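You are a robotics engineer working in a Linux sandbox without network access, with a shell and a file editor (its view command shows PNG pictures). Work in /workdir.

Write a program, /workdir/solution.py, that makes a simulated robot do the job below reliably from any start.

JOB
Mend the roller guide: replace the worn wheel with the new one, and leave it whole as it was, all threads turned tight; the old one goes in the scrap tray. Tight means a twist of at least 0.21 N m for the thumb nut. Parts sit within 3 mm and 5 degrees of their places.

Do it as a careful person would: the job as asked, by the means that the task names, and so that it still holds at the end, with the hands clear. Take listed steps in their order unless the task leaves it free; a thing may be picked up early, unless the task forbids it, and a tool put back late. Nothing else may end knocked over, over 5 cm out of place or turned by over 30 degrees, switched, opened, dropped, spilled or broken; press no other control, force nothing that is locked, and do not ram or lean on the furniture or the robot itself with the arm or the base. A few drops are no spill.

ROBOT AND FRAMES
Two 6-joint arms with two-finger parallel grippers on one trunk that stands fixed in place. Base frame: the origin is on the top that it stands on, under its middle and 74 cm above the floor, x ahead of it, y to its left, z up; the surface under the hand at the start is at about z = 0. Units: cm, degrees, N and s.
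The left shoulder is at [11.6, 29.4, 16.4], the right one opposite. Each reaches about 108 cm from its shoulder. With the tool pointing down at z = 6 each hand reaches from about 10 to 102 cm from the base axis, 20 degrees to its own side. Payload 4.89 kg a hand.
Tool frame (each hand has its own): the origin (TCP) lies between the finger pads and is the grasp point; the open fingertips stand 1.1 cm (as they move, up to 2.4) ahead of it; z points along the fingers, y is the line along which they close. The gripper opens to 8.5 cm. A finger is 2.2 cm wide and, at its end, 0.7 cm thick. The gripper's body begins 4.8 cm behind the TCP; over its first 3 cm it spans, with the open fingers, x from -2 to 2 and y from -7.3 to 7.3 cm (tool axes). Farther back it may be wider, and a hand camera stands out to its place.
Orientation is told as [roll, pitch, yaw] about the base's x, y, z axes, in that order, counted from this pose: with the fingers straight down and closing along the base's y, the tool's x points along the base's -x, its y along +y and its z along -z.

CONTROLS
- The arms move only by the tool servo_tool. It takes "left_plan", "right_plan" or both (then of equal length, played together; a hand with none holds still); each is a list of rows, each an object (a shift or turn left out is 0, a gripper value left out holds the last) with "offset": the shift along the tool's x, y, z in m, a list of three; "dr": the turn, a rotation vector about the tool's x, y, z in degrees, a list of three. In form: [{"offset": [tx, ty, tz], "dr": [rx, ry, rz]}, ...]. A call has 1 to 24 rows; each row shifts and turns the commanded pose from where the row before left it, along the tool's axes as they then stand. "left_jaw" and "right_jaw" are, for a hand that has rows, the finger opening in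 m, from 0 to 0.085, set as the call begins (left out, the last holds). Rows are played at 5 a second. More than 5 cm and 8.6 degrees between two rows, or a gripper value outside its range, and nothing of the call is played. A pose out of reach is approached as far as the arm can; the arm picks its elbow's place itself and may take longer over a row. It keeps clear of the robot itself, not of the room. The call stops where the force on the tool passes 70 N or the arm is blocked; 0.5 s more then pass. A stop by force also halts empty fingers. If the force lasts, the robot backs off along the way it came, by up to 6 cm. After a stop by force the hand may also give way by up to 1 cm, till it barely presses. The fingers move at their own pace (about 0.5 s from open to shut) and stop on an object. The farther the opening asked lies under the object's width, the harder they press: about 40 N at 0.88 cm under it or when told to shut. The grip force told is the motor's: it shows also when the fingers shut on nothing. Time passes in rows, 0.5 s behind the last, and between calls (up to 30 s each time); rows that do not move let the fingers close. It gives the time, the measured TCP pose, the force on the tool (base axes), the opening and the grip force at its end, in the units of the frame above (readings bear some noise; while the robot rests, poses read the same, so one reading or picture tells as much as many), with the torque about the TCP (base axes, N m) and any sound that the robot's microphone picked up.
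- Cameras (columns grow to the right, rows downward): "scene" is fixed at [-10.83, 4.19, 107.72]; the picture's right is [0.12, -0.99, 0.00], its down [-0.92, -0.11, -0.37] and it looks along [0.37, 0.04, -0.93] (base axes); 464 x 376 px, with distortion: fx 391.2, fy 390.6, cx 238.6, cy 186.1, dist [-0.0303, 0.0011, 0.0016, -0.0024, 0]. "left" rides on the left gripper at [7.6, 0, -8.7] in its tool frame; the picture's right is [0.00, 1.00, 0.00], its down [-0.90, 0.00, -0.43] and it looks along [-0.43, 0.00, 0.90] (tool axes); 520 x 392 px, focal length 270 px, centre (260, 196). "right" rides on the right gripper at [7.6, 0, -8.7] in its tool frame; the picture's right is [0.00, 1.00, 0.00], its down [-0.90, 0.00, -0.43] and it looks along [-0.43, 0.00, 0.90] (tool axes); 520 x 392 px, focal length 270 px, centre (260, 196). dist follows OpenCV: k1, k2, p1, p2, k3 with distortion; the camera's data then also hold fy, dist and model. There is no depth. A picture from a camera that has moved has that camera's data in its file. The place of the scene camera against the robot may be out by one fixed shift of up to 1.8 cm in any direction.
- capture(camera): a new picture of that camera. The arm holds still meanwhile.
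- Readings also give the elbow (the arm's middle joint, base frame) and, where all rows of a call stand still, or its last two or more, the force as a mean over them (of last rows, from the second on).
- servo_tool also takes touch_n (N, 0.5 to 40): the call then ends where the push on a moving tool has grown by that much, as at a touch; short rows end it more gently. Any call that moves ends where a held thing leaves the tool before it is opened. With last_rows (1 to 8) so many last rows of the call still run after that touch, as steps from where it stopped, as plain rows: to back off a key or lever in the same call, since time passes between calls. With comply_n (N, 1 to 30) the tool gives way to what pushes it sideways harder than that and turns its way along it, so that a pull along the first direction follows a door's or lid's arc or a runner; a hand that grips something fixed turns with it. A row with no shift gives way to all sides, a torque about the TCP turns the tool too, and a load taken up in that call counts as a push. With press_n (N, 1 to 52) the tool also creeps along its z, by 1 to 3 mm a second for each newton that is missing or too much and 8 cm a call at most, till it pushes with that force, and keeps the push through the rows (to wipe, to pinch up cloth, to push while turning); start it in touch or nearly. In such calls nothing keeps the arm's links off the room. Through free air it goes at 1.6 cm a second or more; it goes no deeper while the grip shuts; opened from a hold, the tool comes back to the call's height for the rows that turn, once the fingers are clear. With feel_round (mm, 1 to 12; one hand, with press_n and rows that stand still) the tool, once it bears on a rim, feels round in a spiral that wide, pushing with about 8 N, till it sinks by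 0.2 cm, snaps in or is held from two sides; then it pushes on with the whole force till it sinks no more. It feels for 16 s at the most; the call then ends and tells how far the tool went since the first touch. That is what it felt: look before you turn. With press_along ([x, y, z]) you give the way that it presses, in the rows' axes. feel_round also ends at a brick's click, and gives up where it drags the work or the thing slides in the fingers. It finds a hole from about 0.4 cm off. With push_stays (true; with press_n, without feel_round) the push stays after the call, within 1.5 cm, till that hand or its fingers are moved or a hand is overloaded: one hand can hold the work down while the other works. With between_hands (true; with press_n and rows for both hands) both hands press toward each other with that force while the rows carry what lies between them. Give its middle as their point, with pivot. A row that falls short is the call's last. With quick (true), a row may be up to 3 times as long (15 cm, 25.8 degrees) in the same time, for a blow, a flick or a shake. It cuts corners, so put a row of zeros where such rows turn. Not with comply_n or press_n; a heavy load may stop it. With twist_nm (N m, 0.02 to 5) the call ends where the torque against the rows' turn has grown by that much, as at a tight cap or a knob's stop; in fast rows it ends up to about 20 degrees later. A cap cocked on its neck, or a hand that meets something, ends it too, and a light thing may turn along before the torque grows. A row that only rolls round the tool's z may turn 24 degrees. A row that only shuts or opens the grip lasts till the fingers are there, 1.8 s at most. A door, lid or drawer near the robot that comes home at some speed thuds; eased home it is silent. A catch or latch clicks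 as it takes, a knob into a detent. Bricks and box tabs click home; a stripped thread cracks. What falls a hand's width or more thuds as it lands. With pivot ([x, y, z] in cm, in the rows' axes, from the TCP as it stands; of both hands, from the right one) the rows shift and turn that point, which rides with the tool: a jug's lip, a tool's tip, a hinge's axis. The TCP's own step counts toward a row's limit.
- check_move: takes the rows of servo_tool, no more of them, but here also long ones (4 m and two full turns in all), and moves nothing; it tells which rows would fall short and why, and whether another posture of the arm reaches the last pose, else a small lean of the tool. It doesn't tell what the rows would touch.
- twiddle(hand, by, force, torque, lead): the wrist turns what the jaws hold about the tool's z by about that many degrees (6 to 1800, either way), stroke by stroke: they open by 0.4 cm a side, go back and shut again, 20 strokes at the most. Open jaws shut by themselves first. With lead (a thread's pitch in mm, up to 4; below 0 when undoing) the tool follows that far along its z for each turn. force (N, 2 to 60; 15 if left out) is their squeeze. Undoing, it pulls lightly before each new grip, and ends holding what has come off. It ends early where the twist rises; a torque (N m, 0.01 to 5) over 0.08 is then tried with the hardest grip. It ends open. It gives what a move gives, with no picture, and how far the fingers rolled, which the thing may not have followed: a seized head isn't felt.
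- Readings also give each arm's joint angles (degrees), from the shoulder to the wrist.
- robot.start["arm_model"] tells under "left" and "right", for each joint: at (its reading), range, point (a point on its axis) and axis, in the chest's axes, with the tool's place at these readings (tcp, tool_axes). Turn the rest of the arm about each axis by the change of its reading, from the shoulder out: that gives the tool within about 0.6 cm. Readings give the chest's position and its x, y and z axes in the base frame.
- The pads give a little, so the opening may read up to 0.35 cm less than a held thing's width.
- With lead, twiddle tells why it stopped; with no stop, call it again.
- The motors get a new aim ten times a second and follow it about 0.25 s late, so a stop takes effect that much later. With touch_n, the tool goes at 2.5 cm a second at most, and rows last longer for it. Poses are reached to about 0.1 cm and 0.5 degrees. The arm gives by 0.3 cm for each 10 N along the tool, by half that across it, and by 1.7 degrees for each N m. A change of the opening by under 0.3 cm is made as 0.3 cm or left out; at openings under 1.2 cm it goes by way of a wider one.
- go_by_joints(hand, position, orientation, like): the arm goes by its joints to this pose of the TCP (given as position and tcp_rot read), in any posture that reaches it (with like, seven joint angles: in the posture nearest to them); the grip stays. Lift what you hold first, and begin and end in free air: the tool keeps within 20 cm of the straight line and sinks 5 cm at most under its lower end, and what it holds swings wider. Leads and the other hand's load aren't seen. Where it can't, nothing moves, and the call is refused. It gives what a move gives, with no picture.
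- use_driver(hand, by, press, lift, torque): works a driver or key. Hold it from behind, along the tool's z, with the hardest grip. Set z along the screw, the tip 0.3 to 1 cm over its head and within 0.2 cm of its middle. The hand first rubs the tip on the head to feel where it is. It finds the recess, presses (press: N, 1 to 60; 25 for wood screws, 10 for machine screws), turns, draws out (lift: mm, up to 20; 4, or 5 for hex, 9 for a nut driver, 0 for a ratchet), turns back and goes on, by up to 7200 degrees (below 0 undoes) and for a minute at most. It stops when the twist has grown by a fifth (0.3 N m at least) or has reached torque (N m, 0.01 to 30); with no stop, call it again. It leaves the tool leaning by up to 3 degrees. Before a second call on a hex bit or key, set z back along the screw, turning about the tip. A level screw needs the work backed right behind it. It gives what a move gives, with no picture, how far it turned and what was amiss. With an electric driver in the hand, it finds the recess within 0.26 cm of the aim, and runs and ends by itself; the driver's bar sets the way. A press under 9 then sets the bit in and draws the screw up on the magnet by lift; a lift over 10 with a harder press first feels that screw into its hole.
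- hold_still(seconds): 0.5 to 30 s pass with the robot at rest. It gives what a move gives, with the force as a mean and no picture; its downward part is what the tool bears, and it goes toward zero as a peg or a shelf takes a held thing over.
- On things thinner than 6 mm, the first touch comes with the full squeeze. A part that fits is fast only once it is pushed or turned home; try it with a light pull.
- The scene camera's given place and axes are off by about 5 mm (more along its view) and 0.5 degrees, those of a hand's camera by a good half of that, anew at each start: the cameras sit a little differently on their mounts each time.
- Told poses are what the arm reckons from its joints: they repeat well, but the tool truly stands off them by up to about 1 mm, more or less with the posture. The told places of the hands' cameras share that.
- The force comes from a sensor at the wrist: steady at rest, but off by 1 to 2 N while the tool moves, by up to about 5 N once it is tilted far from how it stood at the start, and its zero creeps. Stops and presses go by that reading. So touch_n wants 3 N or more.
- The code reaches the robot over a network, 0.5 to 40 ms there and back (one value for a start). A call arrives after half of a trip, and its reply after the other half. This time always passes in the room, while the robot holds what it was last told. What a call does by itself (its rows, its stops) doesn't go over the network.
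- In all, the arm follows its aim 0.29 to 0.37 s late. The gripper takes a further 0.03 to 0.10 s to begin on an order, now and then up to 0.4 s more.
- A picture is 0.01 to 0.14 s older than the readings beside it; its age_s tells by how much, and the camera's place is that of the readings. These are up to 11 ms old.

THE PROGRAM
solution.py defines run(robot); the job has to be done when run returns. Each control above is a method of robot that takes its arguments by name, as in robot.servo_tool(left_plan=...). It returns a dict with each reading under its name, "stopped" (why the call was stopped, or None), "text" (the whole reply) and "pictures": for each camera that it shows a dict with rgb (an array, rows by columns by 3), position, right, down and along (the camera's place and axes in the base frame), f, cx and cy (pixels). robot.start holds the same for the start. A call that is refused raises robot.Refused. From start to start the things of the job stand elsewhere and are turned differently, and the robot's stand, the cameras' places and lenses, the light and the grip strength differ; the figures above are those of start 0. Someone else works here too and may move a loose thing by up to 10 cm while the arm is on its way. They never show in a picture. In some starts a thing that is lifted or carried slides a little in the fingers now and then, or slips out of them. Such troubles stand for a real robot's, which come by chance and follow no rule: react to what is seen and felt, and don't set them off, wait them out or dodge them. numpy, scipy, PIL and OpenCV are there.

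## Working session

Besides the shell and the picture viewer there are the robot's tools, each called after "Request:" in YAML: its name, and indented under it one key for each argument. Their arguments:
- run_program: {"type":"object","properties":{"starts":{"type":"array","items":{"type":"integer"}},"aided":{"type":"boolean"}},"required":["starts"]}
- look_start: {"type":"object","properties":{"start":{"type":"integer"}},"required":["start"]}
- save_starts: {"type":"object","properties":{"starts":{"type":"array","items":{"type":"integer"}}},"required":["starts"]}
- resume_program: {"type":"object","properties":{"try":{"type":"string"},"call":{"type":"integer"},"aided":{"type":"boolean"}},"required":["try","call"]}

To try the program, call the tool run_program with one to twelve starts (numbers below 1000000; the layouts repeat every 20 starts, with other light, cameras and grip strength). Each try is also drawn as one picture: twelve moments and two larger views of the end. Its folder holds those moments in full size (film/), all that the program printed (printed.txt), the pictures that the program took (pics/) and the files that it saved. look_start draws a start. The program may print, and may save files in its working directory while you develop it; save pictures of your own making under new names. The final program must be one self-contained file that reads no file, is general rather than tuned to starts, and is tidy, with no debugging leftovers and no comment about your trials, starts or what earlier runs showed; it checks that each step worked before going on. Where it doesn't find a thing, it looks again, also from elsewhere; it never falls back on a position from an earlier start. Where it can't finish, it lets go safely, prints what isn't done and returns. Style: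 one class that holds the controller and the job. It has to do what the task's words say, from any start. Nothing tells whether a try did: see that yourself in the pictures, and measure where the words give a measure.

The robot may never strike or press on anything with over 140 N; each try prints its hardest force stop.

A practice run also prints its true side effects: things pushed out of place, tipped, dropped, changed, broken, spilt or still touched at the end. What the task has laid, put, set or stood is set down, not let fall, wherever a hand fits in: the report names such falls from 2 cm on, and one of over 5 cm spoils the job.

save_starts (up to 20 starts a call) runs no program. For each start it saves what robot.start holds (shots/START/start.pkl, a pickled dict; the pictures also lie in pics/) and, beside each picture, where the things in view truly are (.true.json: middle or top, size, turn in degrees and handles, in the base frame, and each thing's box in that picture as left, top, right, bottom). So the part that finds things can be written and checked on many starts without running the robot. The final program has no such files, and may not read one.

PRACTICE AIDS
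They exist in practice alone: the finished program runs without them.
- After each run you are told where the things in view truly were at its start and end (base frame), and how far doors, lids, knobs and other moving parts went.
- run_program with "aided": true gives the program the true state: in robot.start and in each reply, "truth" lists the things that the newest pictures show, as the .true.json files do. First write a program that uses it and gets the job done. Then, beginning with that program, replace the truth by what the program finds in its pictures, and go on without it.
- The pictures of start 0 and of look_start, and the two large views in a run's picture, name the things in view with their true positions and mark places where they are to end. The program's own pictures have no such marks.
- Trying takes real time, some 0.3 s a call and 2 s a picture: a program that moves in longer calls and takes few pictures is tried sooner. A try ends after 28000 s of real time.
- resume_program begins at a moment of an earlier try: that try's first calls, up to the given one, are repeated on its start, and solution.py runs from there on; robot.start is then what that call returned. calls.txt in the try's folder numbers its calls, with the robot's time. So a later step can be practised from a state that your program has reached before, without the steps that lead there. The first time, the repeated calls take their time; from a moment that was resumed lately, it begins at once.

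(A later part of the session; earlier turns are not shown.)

```bash
cd /workdir; ls; ls dev; ls tries 2>/dev/null; wc -l dev/core*.py; sed -n 1,420p dev/core.py
```

```text
dev
pics
runs
shots
solution.py
start0
all0.png
all1.png
core.py
core_v0.py
core_v1.py
core_v2.py
data.py
debug.py
drops.py
ed.py
exp_drop.py
exp_rec.py
lg.py
lib0.py
lie.py
m.png
m2.png
mk.sh
mont.py
off.py
s0.png
t1.py
t2.py
t3.py
t4.py
t5.py
t6.py
t7.py
t8.py
t9.py
tr.py
vis.py
  1200 dev/core.py
  1025 dev/core_v0.py
  1030 dev/core_v1.py
  1035 dev/core_v2.py
  4290 total
"""Mend the roller guide: swap its worn wheel for the new one and build it up again.

Lengths are in cm, angles in degrees, forces in N and torques in N m.
"""
from itertools import chain
from types import SimpleNamespace

import cv2
import numpy as np
from scipy.spatial.transform import Rotation

# Each kind of thing: size, colour, height of the TCP over its underside in a grasp, opening for it.
KINDS = {
    'guide': ((31.0, 6.4, 11.8), 'assembly', None, None),
    'tray': ((14.0, 11.0, 3.5), 'red', None, None),
    'bar': ((30.0, 2.8, 1.2), 'pale', 2.6, 5.0),
    'nut': ((3.1, 3.1, 2.4), 'blue', 3.1, 4.6),
    'wheel': ((5.2, 5.2, 2.2), 'orange', 2.87, 7.0),
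    'worn wheel': ((5.2, 5.2, 2.2), 'brown', 2.87, 6.8),
    'spacer': ((2.2, 2.2, 1.8), 'black', 2.92, 4.0),
}
LOOK_ALIKES = {'nut': ('nut',), 'bar': ('guide',), 'wheel': ('wheel',), 'worn wheel': ('wheel',),
               'spacer': ('wheel', 'spacer')}
PINS, STUDS = (-7.4, 0.0, 7.4), (-13.2, 13.2)      # along the guide, from its middle
PIN_TOP, STUD_TOP, TRAY_FLOOR = 9.0, 10.2, 0.4
LOWER_SEAT, SPACER_SEAT, UPPER_SEAT, BAR_SEAT, NUT_SEAT = 1.9, 4.1, 5.9, 8.2, 9.4
PITCH = 0.125                                      # of the studs' thread
STROKE = 330.0                                     # one roll of the wrist
TIGHT = 0.32                                       # twist for the nuts; the job asks for 0.21
HOVER = 16.5                                       # a TCP this high carries a part over the guide
LEAN_BACK, LEAN_ON = -22.0, 55.0                   # how far a hand at the table may pitch
AHEAD = 42.0                                       # no swing of an arm goes farther ahead than this
TALL = 27.0                                        # height assumed for what stands about unnamed
REACH = (26.5, 83.0)                               # of a hand pointing down, from its arm's base
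LOOKOUTS = ((33, 5, 0), (28, 5, 180), (30, -22, -90), (24, 24, 90), (42, -15, 90), (40, 18, 0))
MAP_CORNER, MAP_CELL, MAP_SHAPE = np.array([-20.0, -65.0]), 0.5, (200, 260)
UP = np.array([0.0, 0.0, 1.0])
DOWN = np.diag([-1.0, 1.0, -1.0])                  # the tool's axes at zero roll, pitch and yaw
STILL = {'offset': [0.0, 0.0, 0.0], 'dr': [0.0, 0.0, 0.0]}


class GuideMender:
    """The controller and the job. The right hand does the fitting; the left helps with reach."""

    Mishap = type('Mishap', (Exception,), {'__doc__': 'A step went wrong and can be tried again.'})

    def __init__(self, robot):
        self.robot = robot
        self.state = robot.start
        self.hand = 'right'
        self.held = None
        self.knocks = 0
        self.mount = {'left': np.zeros(6), 'right': np.zeros(6)}   # each camera's shift and turn
        self.bare = np.zeros(MAP_SHAPE, bool)                      # where bare table has been seen
        self.tall = None                                           # distance to tall things
        self.guide = self.thing('guide', 'roller guide')
        self.tray = self.thing('tray', 'scrap tray')
        self.bar = self.thing('bar', 'tie bar', (0.0, BAR_SEAT))
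        self.nuts = [self.thing('nut', f'thumb nut {i + 1}', (along, NUT_SEAT))
                     for i, along in enumerate(STUDS)]
        self.new = self.thing('wheel', 'new wheel')
        self.rollers = [self.thing(kind, name, (along, height)) for along in PINS for kind, name, height in (
            ('wheel', 'upper wheel', UPPER_SEAT), ('spacer', 'spacer', SPACER_SEAT),
            ('wheel', 'lower wheel', LOWER_SEAT))]
        self.things = [self.guide, self.tray, self.bar, self.new] + self.nuts + self.rollers

    # ------------------------------------------------------------------ the job

    def run(self):
        todo = ['find the things, take the guide apart, swap the wheel and build it up again']
        try:
            worn, above = self.prepare()
            stack = self.nuts + [self.bar] + above
            steps = [(f'take off the {part.name}', self.set_aside, part) for part in stack]
            steps += [('put the worn wheel in the tray', self.scrap, worn)]
            steps += [(f'fit the {part.name}', self.fit, part) for part in [self.new] + stack[::-1]]
            todo = [text for text, _, _ in steps] + ['check the guide']
            for text, action, part in steps:
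                self.persist(action, part)
                print(f'Done: {todo.pop(0)}.')
            self.final_check()
            print('The guide is mended.')
        except (RuntimeError, self.Mishap, self.robot.Refused) as error:
            print(f'Stopped: {error}. Not done: {"; ".join(todo)}.')
        self.withdraw()

    def prepare(self):
        """Find everything and plan the parking; gives the worn wheel and the parts over it."""
        for self.hand in ('left', 'right'):
            self.go([*self.tool()[0][:2], 42.0], self.yaw())
        self.hand = 'left'
        self.use('right')
        self.survey()
        along, height = self.new.seat = self.worn_seat(self.calibrate())
        worn = self.thing('worn wheel', 'worn wheel', self.new.seat)
        above = [part for part in self.rollers if part.seat[0] == along and part.seat[1] > height]
        self.things = [thing for thing in self.things if thing is self.new or thing.seat != worn.seat] + [worn]
        self.map_tall_things()
        for part in [self.bar] + above + self.nuts:
            self.choose_spot(part)
        return worn, above

    def persist(self, action, part):
        """Do a step; after a mishap get back to a safe state and try it again."""
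        for _ in range(7):
            try:
                return action(part)
            except self.Mishap as mishap:
                print(f'With the {part.name}: {mishap}.')
            try:
                self.back_off()
            except self.Mishap as mishap:
                print(f'While backing off: {mishap}.')
        raise RuntimeError(f'too many mishaps with the {part.name}')

    def set_aside(self, part):
        self.recover(part)
        if part.mounted:
            self.fetch(part, 'right')
            self.park()

    def scrap(self, worn):
        self.find(self.tray)
        self.fetch(worn, self.hand_for(self.tray.point))
        self.put_in_tray()
        self.rise(9.5)
        self.tray.lost = not self.sight([self.look()], self.tray)
        self.find(self.tray)
        if self.outside(self.tray, worn.point) > -2.0:
            worn.lost = True
            raise self.Mishap('it does not lie in the tray')

    def fit(self, part):
        self.recover(part)
        self.locate_guide()
        self.fetch(part, 'right')
        if part.kind == 'nut':
            self.screw_on()
        else:
            self.slide_on()
        if not self.sits_right(part, self.locate_guide()):
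            raise self.Mishap('it does not sit in its place')

    def final_check(self):
        view = self.locate_guide(aside=5.0)
        for part in [self.bar] + self.nuts:
            if not self.sits_right(part, view):
                raise RuntimeError(f'the {part.name} does not sit in its place')
        if self.tread_shades(view).min() < 0.6:
            raise RuntimeError('the guide does not show six good wheels')

    def back_off(self):
        """Get the hand clear and empty; what it holds is set down."""
        if self.held and self.held.mounted:
            self.release()
        if self.held is None:
            self.set_jaw(min(self.width() + 1.0, 8.5))
        self.rise()
        self.lean(0.0)
        if self.held:
            self.park()

    def withdraw(self):
        try:
            self.back_off()
            self.go([*self.tool()[0][:2], max(self.tool()[0][2], 32.0)], self.yaw())
        except (RuntimeError, self.Mishap, self.robot.Refused) as error:
            print(f'The hand may not be clear: {error}.')

    # ------------------------------------------------------------------ taking and putting

    def fetch(self, part, hand):
        """Get a part into that hand, off the guide or off the table, if need be by the other hand."""
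        self.recover(part)
        if part.mounted:
            self.locate_guide()
            self.use(hand)
            part.point, part.axes = self.on_guide(*part.seat), self.guide.axes
            return self.unscrew(part) if part.kind == 'nut' else self.slide_off(part)
        if self.pick_up(part, hand):
            return
        if self.pick_up(part, 'left' if hand == 'right' else 'right'):
            self.park()
            if self.pick_up(part, hand):
                return
        raise RuntimeError(f'the {part.name} is out of reach')

    def pick_up(self, part, hand):
        """Take a part from the table after a close look; False if this hand cannot get at it."""
        for _ in range(4):
            yaw = self.grasp_yaw(part, hand, part.point)
            if yaw is None:
                return False
            aim = part.point + part.hold * UP
            self.go(aim + 7.0 * UP, yaw, part.opening)
            if not self.sight([self.look()], part):
                part.lost = True
                raise self.Mishap('it is no longer where it was')
            if np.linalg.norm(part.point + part.hold * UP - aim) < 2.0:
                break
        if part.kind == 'bar':
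            yaw = self.nearest(self.yaw_of(part.axes), 180, yaw)
        self.close_in(part, part.point, yaw, 3.0)
        part.seen = self.see_in_hand()
        self.rise(part.hold + 5.0)
        return True

    def slide_off(self, part):
        seat = part.point
        yaw = self.nearest(self.yaw_of(self.guide.axes), 180, self.heading(seat))
        self.go([*seat[:2], HOVER], yaw, part.opening)
        self.close_in(part, seat, yaw, max(3.0, 13.0 - seat[2] - part.hold))
        part.mounted = False
        if self.shift([(self.entry(part) + 0.8 - seat[2]) * UP], 0.5, touch_n=18):
            raise self.Mishap('it jams on the guide')
        self.rise()

    def close_in(self, part, point, yaw, above):
        """Come down on a part with care, grip it and note how it lies in the hand."""
        aim = point + part.hold * UP
        self.settle(aim + above * UP, self.turned(yaw) @ DOWN)
        zero = self.force()
        if self.lower(aim[2], touch=8):
            part.mounted, part.lost = False, True
            raise self.Mishap('the fingers met something')
        self.grip(part)
        if part.mounted:
            self.ease(zero)
        tcp, axes = self.tool()
        offset = axes.T @ (point - tcp) * [1.0, 0.0, 1.0]
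        lie = self.nearest(yaw, 180, self.yaw_of(part.axes)) - yaw if part.kind == 'bar' else 0.0
        part.grasp, part.seen = (offset, DOWN @ self.turned(lie)), None

    def grip(self, part, squeeze=0.7):
        self.held = None
        self.set_jaw(part.size[1] - squeeze)
        if abs(self.width() - part.size[1] + 0.05) > 0.3:
            part.mounted, part.lost = False, True
            raise self.Mishap('the fingers did not get it')
        self.held = part

    def release(self):
        part, self.held = self.held, None
        self.set_jaw(part.opening)
        if self.width() < part.opening - 0.4:
            self.set_jaw(part.opening)

    def park(self, lean=0.0):
        """Set the held part down on a free spot, with the hand pitched by that much."""
        part = self.held
        for _ in range(4):
            self.choose_spot(part, lean)
            point, yaw = part.spot
            yaw = self.nearest(yaw, 360, self.heading(point))
            if self.can_reach(point + part.hold * UP, yaw):
                self.go(point + (part.hold + 4.0) * UP, yaw)
                self.lean(lean)
                standing = self.set_down(0.0)
                self.lean(0.0)
                if standing:
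                    return
            self.bare &= self.outside(part, self.map_cells(), at=(point, self.turned(yaw))) > 1.0
        raise RuntimeError(f'there is no free place for the {part.name}')

    def put_in_tray(self):
        worn = self.held
        for _ in range(3):
            aim = self.tray.point + TRAY_FLOOR * UP
            yaw = self.grasp_yaw(worn, self.hand, aim)
            if yaw is None:
                raise RuntimeError('the tray is out of reach')
            self.go(aim + 9.0 * UP, yaw)
            if not self.sight([self.look()], self.tray):
                self.tray.lost = True
                raise self.Mishap('the tray is no longer where it was')
            if np.linalg.norm((self.tray.point - aim)[:2]) < 1.5:
                break
        if not self.set_down(TRAY_FLOOR):
            raise self.Mishap('it did not reach the floor of the tray')

    def set_down(self, floor):
        """Lower the held part until it stands and let go; False if something is in the way."""
        part = self.held
        height = floor + part.hold
        if (not self.lower(floor + 1.2, touch=4, gently=[height, height - 1.2])
                or self.tool()[0][2] > height + (1.6 if part.lost else 1.0)):
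            self.rise(height + 5.0)
            return False
        point, axes = self.held_pose()
        part.point, part.axes = np.array([*point[:2], floor]), self.turned(self.yaw_of(axes))
        self.release()
        self.rise(height + 5.0)
        return True

    # ------------------------------------------------------------------ lost parts

    def recover(self, part):
        """Find a part that has fallen or been moved, and get it to stand free on the table."""
        if not part.lost:
            return
        self.locate_guide()
        for _ in range(8):
            lie = self.search(part)
            if lie is None or self.over_pin(part, lie.middle, 0.8):
                part.mounted, part.lost = True, False          # it has to be felt for on its pin
                return
            part.point = lie.middle * [1, 1, 0]
            if lie.tilt == 0 and self.sight(lie.views, part) and self.has_room(part):
                return
            part.lost = True
            (self.drag_clear if part.kind == 'bar' else self.set_upright)(part, lie)
        raise RuntimeError(f'the {part.name} cannot be stood upright')

    def over_pin(self, part, point, within):
        return part.seat is not None and np.linalg.norm((point - self.on_guide(*part.seat))[:2]) < within

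    def search(self, part):
        """Examine whatever might be the part, nearest to its last place first."""
        tried = []
        for view in chain(self.views_of(part.point, TALL + 2.5), self.lookouts()):
            for blob in sorted(self.blobs(view, part), key=lambda blob: np.linalg.norm(blob.point - part.point)):
                if (self.on_map(self.tall, blob.point) > -1.0 and blob.point[0] < AHEAD + 15.0
                        and all(np.linalg.norm(blob.point - other) > 2.0 for other in tried)):
                    tried.append(blob.point)
                    lie = self.examine(part, blob.point)
                    if lie:
                        return lie
        return None

    def examine(self, part, point):
        """Look from all sides: the middle of a part there, its tilt and the way that its top points."""
        self.use(self.hand_for(point))
        shots = []
        for view in self.views_of(point, HOVER + 1.0):
            blobs = [blob for blob in self.blobs(view, part) if np.linalg.norm(blob.point - point) < 4.5]
            if blobs:
                shots.append((view, min(blobs, key=lambda blob: np.linalg.norm(blob.point - point))))
        if len(shots) < 2:
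            return None
        views = [view for view, _ in shots]
        if part.kind == 'bar':
            whole = min((blob for _, blob in shots), key=lambda blob: abs(blob.length - part.size[0]))
            return SimpleNamespace(views=views, middle=whole.point + UP, tilt=0, way=whole.yaw + 90)
        across = np.array([np.eye(3) - np.outer(blob.ray, blob.ray) for _, blob in shots])
        middle = np.linalg.solve(across.sum(axis=0), sum(a @ view.eye for a, view in zip(across, views)))
        tilt, way, misfit = self.resting_pose(part, middle, shots)
        if part.kind == 'nut' and self.shows_metal(views, middle + 1.3 * UP):
            tilt = 180
        elif part.kind == 'nut' and tilt == 90 and self.shows_metal(views, middle + self.turned(way)[:, 0] * 1.3):
            way += 180
        plausible = misfit < 0.15 and -1.0 < middle[2] < 13.0
        return SimpleNamespace(views=views, middle=middle, tilt=tilt, way=way) if plausible else None

    def resting_pose(self, part, middle, shots):
        """Of the ways in which a round part can rest, the one whose outlines are as wide as those seen."""
        poses = [(0, 0)] + [(tilt, way) for tilt in (53, 90)[part.kind == 'spacer':] for way in range(0, 360, 10)]
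        frames = Rotation.from_euler('yz', poses, degrees=True).as_matrix()
        half = {'nut': 0.55, 'spacer': 0.9}.get(part.kind, 0.85)
        drums = middle + self.drum(part.size[0] / 2, -half, half) @ frames.transpose(0, 2, 1)
        gauges = self.circle(1.0, 0.0, 24)[0][:12, :2].T
        excess = np.hstack([np.ptp(blob.outline @ gauges, axis=0) / np.ptp(self.project(view, drums) @ gauges, axis=1)
                            for view, blob in shots]) - 1
        misfit = np.abs(excess - np.clip(np.median(excess, axis=1, keepdims=True), -0.15, 0.1)).mean(axis=1)
        return (*poses[misfit.argmin()], misfit.min())

    def shows_metal(self, views, point):
        """Is a nut's bare boss at that point, rather than its blue knob or the table?"""
        return np.mean([self.sample(1 - view.colours['table'] - view.colours['blue'],
                                    self.project(view, point[None, None])) for view in views]) > 0.5

    def has_room(self, part):
        """Can the fingers get at a part where it stands?"""
        yaws = self.yaw_of(part.axes) + np.arange(0, 360, 180 if part.kind == 'bar' else 15)
        hands = self.placed(self.body(None, part.opening), [part.point + part.hold * UP] * len(yaws), yaws)
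        return self.gaps(hands, part)[0].max() > 0.2 and self.gaps(part.point[None], part)[0] > part.size[1] / 2

    def set_upright(self, part, lie):
        """Take a part across its rim, turn it toward upright as far as the hand may, and park it."""
        options = []
        for turn in range(0, 360, 15 if lie.tilt in (0, 180) else 180):
            yaw = self.within_roll(lie.way + 180 + turn, lie.middle)
            rights = turn == 0 or lie.tilt == 180 or (lie.tilt == 90 and part.kind != 'nut')
            lean = min(lie.tilt, LEAN_ON) * rights
            for back in (0.0, LEAN_BACK) if rights and lie.tilt > LEAN_ON else (0.0,):
                axes = self.turned(yaw) @ self.rotation([0.0, back, 0.0])
                aim = lie.middle + axes[:, 2] * max(1.5, (2.55 - back / 100 - lie.middle[2]) / axes[2, 2])
                near, tall = self.gaps(aim + self.body(None, part.opening) @ axes.T, part)
                merit = min(near, tall + 1.0, 1.0) + (lean - back) / 150 - abs(yaw - self.heading(aim)) / 2000
                options.append((merit, yaw, lean, aim, axes))
        _, yaw, lean, aim, axes = max(options, key=lambda option: option[0])
        over = np.array([*aim[:2], max(aim[2] + 5.0, 13.0)])
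        self.go(over, yaw, part.opening)
        self.settle(over, axes @ DOWN)
        if self.lower(aim[2], touch=6):
            self.shift([0.2 * UP], 0.2)
        self.grip(part)
        part.grasp = (self.tool()[1].T @ (lie.middle - self.tool()[0]), DOWN)
        if self.shift([5.0 * UP], 0.5, touch_n=18):
            self.release()
            raise self.Mishap('it is caught on something')
        self.lean(0.0)
        self.park(lean)

    def drag_clear(self, bar, lie):
        """Press on the bar with the shut fingers and draw it sideways, flat and into the open."""
        ways = np.array([lie.way, lie.way + 180])
        goals = bar.point + 5.0 * self.turned(ways)[:, :, 0]
        best = np.minimum(*self.gaps(self.placed(self.footprint(bar), goals, ways + 90), bar)).argmax()
        self.go(lie.middle + 6.0 * UP, self.within_roll(ways[best] + 180, bar.point), 1.5)
        if not self.lower(2.9, touch=5):
            raise self.Mishap('the fingers did not get it')
        self.play([STILL] * 3, press_n=10)
        self.shift([goals[best] - bar.point], 0.3, press_n=10)
        bar.point = goals[best]
        self.rise()

    # ------------------------------------------------------------------ fitting

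    def entry(self, part):
        """The height at which a part's underside meets its pin or stud."""
```

```bash
cd /workdir; sed -n 420,820p dev/core.py
```

```text
        """The height at which a part's underside meets its pin or stud."""
        return STUD_TOP if part.kind in ('nut', 'bar') else PIN_TOP

    def present(self, yaw):
        """Bring the held part upright just over its pin, provided that it still lies as it was gripped."""
        part = self.held
        aim = self.on_guide(part.seat[0], self.entry(part))
        self.go([*aim[:2], HOVER], yaw)
        seen = self.see_in_hand()
        if seen and part.seen and abs((seen[0] - part.seen[0]) @ [0.82, 0.0, 0.57]) > 0.15:
            raise self.Mishap('it has slid in the fingers')
        offset, lie = part.grasp
        axes = self.turned(self.nearest(yaw, 180, self.yaw_of(self.held_pose()[1]))) @ lie.T
        self.settle(aim + 0.7 * UP - axes @ offset, axes)

    def slide_on(self):
        part = self.held
        seat = self.on_guide(*part.seat)
        yaw = self.yaw_of(self.guide.axes)
        if part.kind == 'bar':
            yaw = self.nearest(yaw + self.yaw() - self.yaw_of(self.held_pose()[1]), 360, self.heading(seat))
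        self.present(yaw)
        zero = self.force()
        home = self.tool()[0][2] - self.held_pose()[0][2] + seat[2]
        marks = [home, home + self.entry(part) - seat[2]] + [home + PIN_TOP - BAR_SEAT] * (part.kind == 'bar')
        for attempt in range(4):
            if not self.lower(home - 0.5, touch=6, gently=marks):
                raise self.Mishap('it found no seat')
            if self.tool()[0][2] < home + 0.3:
                break
            if not self.ease(zero):
                self.play([STILL] * 3, press_n=6, feel_round=4)
                self.ease(zero)
        if self.tool()[0][2] > home + 0.6:
            raise self.Mishap('it does not go on')
        part.mounted = True
        self.release()
        self.rise()

    def unscrew(self, nut):
        seat = self.on_guide(*nut.seat)
        yaw = self.heading(seat) - STROKE / 2
        self.go([*seat[:2], HOVER], yaw, nut.opening)
        self.close_in(nut, seat, yaw, 3.0)
        for stroke in range(14):
            if stroke:
                self.regrip(nut, STROKE, -0.25)
            slow = 0.0 if stroke else 30.0
            self.play(self.roll(-slow, 5.0, PITCH) + self.roll(slow - STROKE, 23.8, PITCH))
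            if not self.holds_fast():
                nut.mounted = False
                return self.rise()
        raise RuntimeError(f'the {nut.name} does not come off')

    def screw_on(self):
        nut = self.held
        self.present(self.heading(self.on_guide(*nut.seat)) + STROKE / 2)
        self.start_thread(nut)
        stud = self.on_guide(nut.seat[0], self.held_pose()[0][2] - 0.25 + nut.hold)
        self.release()
        self.settle(stud, self.turned(self.yaw()) @ DOWN)
        turned = STROKE
        for _ in range(14):
            self.regrip(nut, self.yaw() - self.heading(stud) - STROKE / 2)
            start = self.yaw()
            seated = self.play(self.roll(STROKE, 23.8 if turned < 1500 else 14.0, PITCH), twist_nm=0.15)
            turned += start - self.yaw()
            if seated and self.tighten(nut):
                self.release()
                return self.rise()
        raise self.Mishap('it does not come tight')

    def start_thread(self, nut):
        """Set the nut on its stud and turn it about its own axis until the thread holds it."""
        zero = self.force()
        contact = self.tool()[0][2] - 0.7
        if not self.lower(contact - 0.7, touch=4, gently=[contact]):
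            raise self.Mishap('it did not meet its stud')
        self.ease(zero)
        offset, lie = nut.grasp
        count = int(np.ceil(STROKE / 8.0))
        turn = -STROKE / count * lie[:, 2]
        row = self.row(offset - self.rotation(turn) @ offset, turn)
        self.play([row] * count, press_n=4)
        if not self.holds_fast():
            raise self.Mishap('the thread did not take')
        nut.mounted = True

    def tighten(self, nut):
        """Turn on in small steps with a hard grip until two of them in a row meet the full twist."""
        self.regrip(nut, self.yaw() - self.heading(self.tool()[0]) - 60.0, squeeze=1.0)
        zero, twists = self.twist(), [0.0]
        for _ in range(30):
            self.play(self.roll(2.5, 2.5, PITCH) + [STILL])
            twists.append(self.twist() - max(zero, 0.0))
            if min(twists[-2:]) > TIGHT:
                return True
        return False

    def regrip(self, nut, by, rise=0.0, squeeze=0.7):
        """Let go of a nut on its stud, roll the wrist by that much and take hold again."""
        self.held = None
        self.set_jaw(nut.opening - 0.3)
        self.play([self.row(-rise * UP)] + self.roll(by, 23.8))
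        self.grip(nut, squeeze)

    def holds_fast(self):
        """Pull lightly on the held nut, and stay so: does its thread hold it back?"""
        self.play([STILL] * 2)
        before = self.force()[2]
        self.play([self.row(-0.25 * UP)] + [STILL] * 3)
        return self.force()[2] < before - 2.5

    def ease(self, zero):
        """Give way to a sideways load on the hand; tells whether there was one."""
        self.play([STILL] * 2)
        load = (self.force() - zero) * [1.0, 1.0, 0.0]
        if np.linalg.norm(load) < 2.0:
            return False
        self.shift([np.clip(0.015 * load, -0.25, 0.25)], 0.2)
        return True

    # ------------------------------------------------------------------ room to work

    def map_tall_things(self):
        """Whatever hides the table and is none of the known things counts as tall."""
        cells = self.map_cells()
        blocked = ~self.bare & (self.outside(self.guide, cells, (4.5, 1.5)) > 0)
        for thing in (self.tray, self.new):
            blocked &= self.outside(thing, cells) > 1.3 * thing.size[2]
        blocked = cv2.morphologyEx(blocked.astype(np.uint8), cv2.MORPH_OPEN, np.ones((5, 5), np.uint8))
        for middle, radius in ((np.zeros(2), 7.0), (self.arm('left')[0], 10.0), (self.arm('right')[0], 10.0)):
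            blocked |= np.linalg.norm(cells[..., :2] - middle, axis=2) < radius
        self.tall = MAP_CELL * (cv2.distanceTransform(1 - blocked, cv2.DIST_L2, 5)
                                - cv2.distanceTransform(blocked, cv2.DIST_L2, 5))

    def map_cells(self):
        flat = MAP_CORNER + MAP_CELL * np.moveaxis(np.indices(MAP_SHAPE), 0, -1)
        return np.dstack([flat, np.zeros(MAP_SHAPE)])

    def on_map(self, layer, points):
        index = np.clip(np.rint((points[..., :2] - MAP_CORNER) / MAP_CELL), 0, np.array(MAP_SHAPE) - 1)
        return layer[index[..., 0].astype(int), index[..., 1].astype(int)]

    def outside(self, thing, points, wider=(0.0, 0.0), at=None):
        """How far points lie outside a thing's footprint (negative: inside)."""
        point, axes = at or (thing.point, thing.axes)
        local = (points[..., :2] - point[:2]) @ axes[:2, :2]
        if thing.size[0] == thing.size[1]:
            return np.linalg.norm(local, axis=-1) - thing.size[0] / 2
        over = np.abs(local) - thing.size[:2] / 2 - wider
        return np.linalg.norm(np.maximum(over, 0), axis=-1) + np.minimum(over.max(axis=-1), 0)

    def body(self, part, opening):
        """Points on the gripper, its camera, the wrist and a part in it, about the TCP at zero yaw."""
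        half = opening / 2
        finger = ((half + 0.8, -2.4), (half + 1.6, 0.0), (min(half + 3.2, 7.3), 2.4), (7.3, 4.8), (3.5, 4.8))
        points = [(x, side * y, z) for x in (-1.4, 1.4) for side in (-1, 1) for y, z in finger]
        points += [(x, y, 7.0) for x in (-10.0, -7.0, -4.0, 4.0) for y in (-2.0, 2.0)]
        points += [(4.5, y, z) for y in (-4.5, 4.5) for z in (13.0, 18.0, 24.0, 30.0)]
        if part:
            points += list(self.footprint(part) - (part.hold + 0.5) * UP)
        return np.array(points)

    def footprint(self, part, wider=0.0):
        length, width = part.size[:2] / 2 + wider
        if part.kind != 'bar':
            return np.vstack([self.circle(length, 0.0, 12)[0], np.zeros(3)])
        return np.array([(x, y, 0.0) for x in np.linspace(-length, length, 15) for y in (-width, width)])

    def placed(self, shape, points, yaws):
        """A shape's points for each of the poses."""
        return np.asarray(points)[:, None] + shape @ self.turned(yaws).transpose(0, 2, 1)

    def gaps(self, points, part=None, spots=False):
        """The room that each set of points leaves to the known things, and to the tall ones."""
        near = np.full(points.shape[:-1], 20.0)
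        for thing in self.things:
            if thing is part or thing is self.held:
                continue
            places = [(thing.point, thing.axes)] if not (thing.mounted or thing.point is None) else []
            if spots and thing.spot:
                places.append((thing.spot[0], self.turned(thing.spot[1])))
            for place in places:
                aside = self.outside(thing, points, at=place)
                aside = np.abs(aside + 0.15) - 0.15 if thing is self.tray and not spots else aside
                near = np.minimum(near, np.maximum(aside, points[..., 2] - place[0][2] - thing.size[2]))
        tall = points[..., 2] - TALL
        if self.tall is not None:
            tall = np.maximum(tall, self.on_map(self.tall, points))
        return near.min(axis=-1), tall.min(axis=-1)

    def wrist_room(self, hand, points):
        """The room that tall things leave to an arm's wrist when its hand is down at these points."""
        side = np.sign(self.arm(hand)[1])
        wrist = np.array([(x, side * y, 0.0) for x in (-15.0, -6.0) for y in (-17.0, -8.0, 4.0)])
        wrist = self.placed(wrist, points, self.heading(points, hand))
        return np.where(wrist[..., 0] > 20.0, self.on_map(self.tall, wrist), 20.0).min(axis=-1)

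    def grasp_yaw(self, part, hand, point):
        """The best yaw for that hand to hold a part at that point, or None; takes the hand into use."""
        if not self.in_reach(hand, point):
            return None
        self.use(hand)
        middle, lie = self.heading(point), self.yaw_of(part.axes)
        yaws = self.nearest(lie + np.arange(0, 360, 180 if part.kind == 'bar' else 15), 360, middle)
        yaws = np.clip(yaws, middle - 170, middle + 170)
        aim = point + part.hold * UP
        near, tall = self.gaps(self.placed(self.body(None, part.opening), [aim] * len(yaws), yaws), part)
        merit = (2 * np.minimum(near, 1.5) + np.minimum(tall, 3.0) - np.abs(yaws - middle) / 400
                 + 0.6 * np.isclose(self.nearest(yaws, 360, lie), lie))
        return next((yaw for yaw in yaws[np.argsort(-merit)][:12] if self.can_reach(aim, yaw)), None)

    def choose_spot(self, part, lean=0.0):
        """Reserve a bare place near the guide, in reach of both hands, with room for the hand."""
        cells = self.map_cells()[::3, ::3].reshape(-1, 3)
        cells = cells[self.on_map(self.bare, cells) & (cells[:, 0] > 11.0) & (cells[:, 0] < AHEAD + 5.0)
                      & self.in_reach('left', cells, 2.0) & self.in_reach('right', cells, 2.0)]
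        if lean:
            cells = cells[self.in_reach(self.hand, cells + 22.0 * self.turned(self.heading(cells))[:, :, 0])]
        across = self.yaw_of(self.guide.axes)
        cost = np.abs((cells - self.on_guide(*part.seat)) @ self.guide.axes) @ [0.08, 0.05, 0.0]
        cost += 0.25 * np.maximum(-self.wrist_room('right', cells), 0.0)
        body = self.body(None, part.opening) @ self.rotation([0.0, lean, 0.0]).T
        turns = across + np.arange(-90, 91, 15 if part.kind == 'bar' else 45)
        best = (-np.inf, None)
        for yaws in [self.heading(cells)] if lean else np.outer(turns, np.ones(len(cells))):
            foot = self.placed(self.footprint(part, 0.8 + 2.0 * part.lost), cells, yaws)
            near, tall = self.gaps(foot, part, True)
            room = np.minimum.reduce([near - 1.2, tall,
                                      *self.gaps(self.placed(body, cells + part.hold * UP, yaws), part, not lean)])
            merit = np.minimum(room, 2.5) - cost - np.abs(yaws - across) / 300
            merit[~self.on_map(self.bare, foot).all(axis=1) | (room < 0.3)] = -np.inf
            if merit.max() > best[0]:
                best = (merit.max(), (cells[merit.argmax()], yaws[merit.argmax()]))
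        if best[1] is None:
            raise RuntimeError(f'there is no free place for the {part.name}')
        part.spot = best[1]

    def hand_for(self, point):
        return 'right' if self.in_reach('right', point) else 'left'

    # ------------------------------------------------------------------ finding things

    def survey(self):
        """Look over the table until the guide, the tray and the new wheel have been seen."""
        wanted, views = [self.guide, self.tray, self.new], []
        for view in self.lookouts():
            views.append(view)
            if len(views) > 2:
                wanted = [thing for thing in wanted if not self.sight(views, thing)]
            if not wanted:
                return
        raise RuntimeError(f'the {wanted[0].name} is nowhere to be seen')

    def lookouts(self):
        for x, y, yaw in LOOKOUTS:
            point = np.array([x, y if self.hand == 'right' else -y, 40.0])
            yaw = self.nearest(yaw if self.hand == 'right' else -yaw, 360, self.heading(point))
            self.go(point, yaw, 8.5)
            yield self.look()

    def views_of(self, point, height):
        """Slanting views of a point from four sides, from higher up where something tall is near."""
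        for turn in (45, 135, -45, -135):
            yaw = self.heading(point) + turn
            at = point * [1, 1, 0] + self.turned(yaw) @ [-6.0, 0.0, height]
            if self.gaps(self.placed(self.body(None, 8.5), [at], [yaw]))[1][0] < 1.0:
                at[2] = TALL + 3.5
            if self.in_reach(self.hand, at):
                self.go(at, self.within_roll(yaw, at), 8.5)
                yield self.look()

    def find(self, thing):
        """Look for the guide or the tray, if lost, from over its last place and then all over the table."""
        views = chain(self.views_of(thing.point, TALL + 2.5), self.lookouts())
        if thing.lost and not any(self.sight([view], thing) for view in views):
            raise RuntimeError(f'the {thing.name} is nowhere to be seen')

    def calibrate(self):
        """Fit the camera's seat on the hand to views of the whole guide; gives a slanting view."""
        across, views = self.yaw_of(self.guide.axes), []
        for along, aside, z, turn in ((0.0, 0.0, 21.0, 90), (0.0, 0.0, 21.0, 0), (STUDS[1], 0.0, 17.5, 0),
                                      (0.0, 5.0, 21.0, -90), (0.0, 0.0, 21.0, -180), (STUDS[0], 0.0, 17.5, -180)):
            point = self.on_guide(along, z, aside)
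            self.go(point, self.within_roll(across + turn, point), 8.5)
            views.append(self.look())
        found = self.match(views, self.guide, [1, 1, 0, 0, 0, 2], mount=[0.4] * 3 + [0.5] * 3, reach=10)
        if found.score < 0.25:
            raise RuntimeError('the guide does not look as it should')
        self.guide.point, self.guide.axes, self.mount[self.hand] = found.point, found.axes, found.mount
        views[3].eye, views[3].axes = self.camera(views[3], found.mount)
        return views[3]

    def locate_guide(self, aside=0.0):
        """Measure the guide afresh from its side, searching for it if it has been moved."""
        self.use('right')
        for _ in range(3):
            self.find(self.guide)
            turn = 90 if self.yaw() > self.yaw_of(self.guide.axes) and not aside else -90
            point = self.on_guide(0.0, 21.0, aside)
            self.go(point, self.within_roll(self.yaw_of(self.guide.axes) + turn, point))
            view, before = self.look(), self.guide.point
            self.guide.lost = not self.sight([view], self.guide)
            if not self.guide.lost and np.linalg.norm(self.guide.point - before) < 1.0:
                return view
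        raise RuntimeError('the guide cannot be measured')

    def tread_shades(self, view):
        """How orange each wheel's tread is against the others, by pin and level."""
        shades = np.zeros((3, 2))
        for i, along in enumerate(PINS):
            for j, z in enumerate((LOWER_SEAT, UPPER_SEAT)):
                rim, normals = self.circle(2.6, 1.1, 36)
                rim = rim + self.on_guide(along, z)
                facing = normals @ (self.guide.axes[:, 1] * np.sign((view.eye - rim[0]) @ self.guide.axes[:, 1]))
                rgb = self.sample(view.rgb, self.project(view, rim[facing > 0.85])[None])[0]
                shades[i, j] = np.median(rgb[:, 0] - rgb[:, 2])
        return shades / np.median(shades, axis=0)

    def worn_seat(self, view):
        shades = self.tread_shades(view)
        if (shades < 0.6).sum() != 1:
            raise RuntimeError('no single worn wheel is to be seen')
        pin, level = np.unravel_index(shades.argmin(), shades.shape)
        return PINS[pin], (LOWER_SEAT, UPPER_SEAT)[level]

    def sits_right(self, part, view):
        """Is the part on the guide, level and at its height? The spacer is judged by touch alone."""
        if part.kind == 'spacer':
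            return True
        part.point, part.axes = self.on_guide(*part.seat), self.guide.axes
        found = self.match([view], part, [0.15, 0.15, 0.5, 0, 2 * (part.kind == 'bar'), 0.5 * (part.kind == 'bar')])
        return (found.score > 0.25 and np.linalg.norm(found.point - part.point) < 0.3
                and found.axes[2, 2] > np.cos(np.radians(1.2)))

    def sight(self, views, thing):
        """Look for a thing standing on the table; notes its pose if it is in one of the pictures."""
        long = thing.size[0] > thing.size[1]
        known = 90.0 if thing.axes is None else self.yaw_of(thing.axes)
        seeds = [(view, blob.point, blob.yaw) for view in views for blob in self.blobs(view, thing)]
        if thing.point is not None:
            seeds += [(view, thing.point * [1, 1, 0], known) for view in views]
        if thing is self.tray:
            seeds += [(view, point, yaw + 90) for view, point, yaw in seeds]
        best, best_merit = None, -np.inf
        for view, point, yaw in seeds:
            axes = self.turned(self.nearest(yaw, 180, known) if long else known)
            found = self.match([view], thing, [2, 2, 0, 0, 0, 5 * long], at=(point, axes), around='table', reach=12)
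            if thing is self.guide:
                rims = np.vstack([self.circle(2.2, UPPER_SEAT + 2.2)[0] + [along, 0, 0] for along in PINS])
                pixels = self.project(view, found.point + rims @ found.axes.T)[None]
                found.score *= self.sample(view.colours['orange'], pixels).mean() > 0.1
            merit = found.score - (0 if long or thing.point is None else np.linalg.norm(found.point - thing.point) / 20)
            if found.score > thing.enough and merit > best_merit:
                best, best_merit = found, merit
        if best:
            thing.point, thing.axes, thing.lost = best.point, best.axes, False
        return best is not None

    def blobs(self, view, thing):
        """The patches that have a thing's colour and about its size, and belong to nothing else known."""
        mask = (view.colours[thing.colour] > 0.5).astype(np.uint8)
        for other in self.things:
            if other.kind in LOOK_ALIKES.get(thing.kind, ()) and not (other is thing or other.lost or self.guide.lost):
                cv2.fillConvexPoly(mask, self.silhouette(view, other), 0)
        for step, width in ((cv2.MORPH_OPEN, 3), (cv2.MORPH_CLOSE, 5)):
            mask = cv2.morphologyEx(mask, step, np.ones((width, width), np.uint8))
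        least = 0.7 * thing.size[:2] * [1.0, 0.45 if thing.hold else 1.0]
        blobs = []
        for contour in cv2.findContours(mask, cv2.RETR_LIST, cv2.CHAIN_APPROX_NONE)[0]:
            rays = np.c_[(contour[:, 0] - view.centre) / view.focal, np.ones(len(contour))] @ view.axes
            if len(contour) < 16 or rays[:, 2].max() > -0.2 or cv2.contourArea(contour, True) > 0:
                continue
            height = 0.6 * thing.size[2]
            points = view.eye + rays * ((height - view.eye[2]) / rays[:, 2:])
            middle, sides, yaw = cv2.minAreaRect(points[:, :2].astype(np.float32))
            size, ray = np.sort(sides)[::-1], np.array([*middle, height]) - view.eye
            if np.all(size > least) and np.all(size < thing.size[:2] + 1.0 + thing.size[2]):
                blobs.append(SimpleNamespace(point=np.array([*middle, 0.0]), yaw=yaw + 90 * (sides[1] > sides[0]),
                                             length=size[0], ray=ray / np.linalg.norm(ray), outline=contour[:, 0]))
        return blobs

    def silhouette(self, view, thing):
        """The part of a picture that a known thing may cover."""
        point, axes = (self.on_guide(*thing.seat), self.guide.axes) if thing.mounted else (thing.point, thing.axes)
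        if thing is self.guide:
            shape = np.vstack([self.rectangle(31.6, 7.0, z)[0] for z in (0.0, 1.6)]
                              + [self.rectangle(30.6, 3.4, NUT_SEAT + 1.0)[0]])
        else:
            shape = self.drum(thing.size[0] / 2 + 0.3, 0.0, thing.size[2] + 0.2)
        return cv2.convexHull(np.int32(np.clip(self.project(view, point + shape @ axes.T), -3000, 3000)))

    def see_in_hand(self):
        """How the held part seems to lie in the tool's axes, or None if the picture does not tell."""
        part = self.held
        found = self.match([self.look()], part, [0.2, 0.03, 0.5, 0, 3, 0], at=self.held_pose(), reach=12)
        tcp, tool = self.tool()
        return (tool.T @ (found.point - tcp), tool.T @ found.axes) if found.score > 0.3 else None

    # ------------------------------------------------------------------ pictures
```

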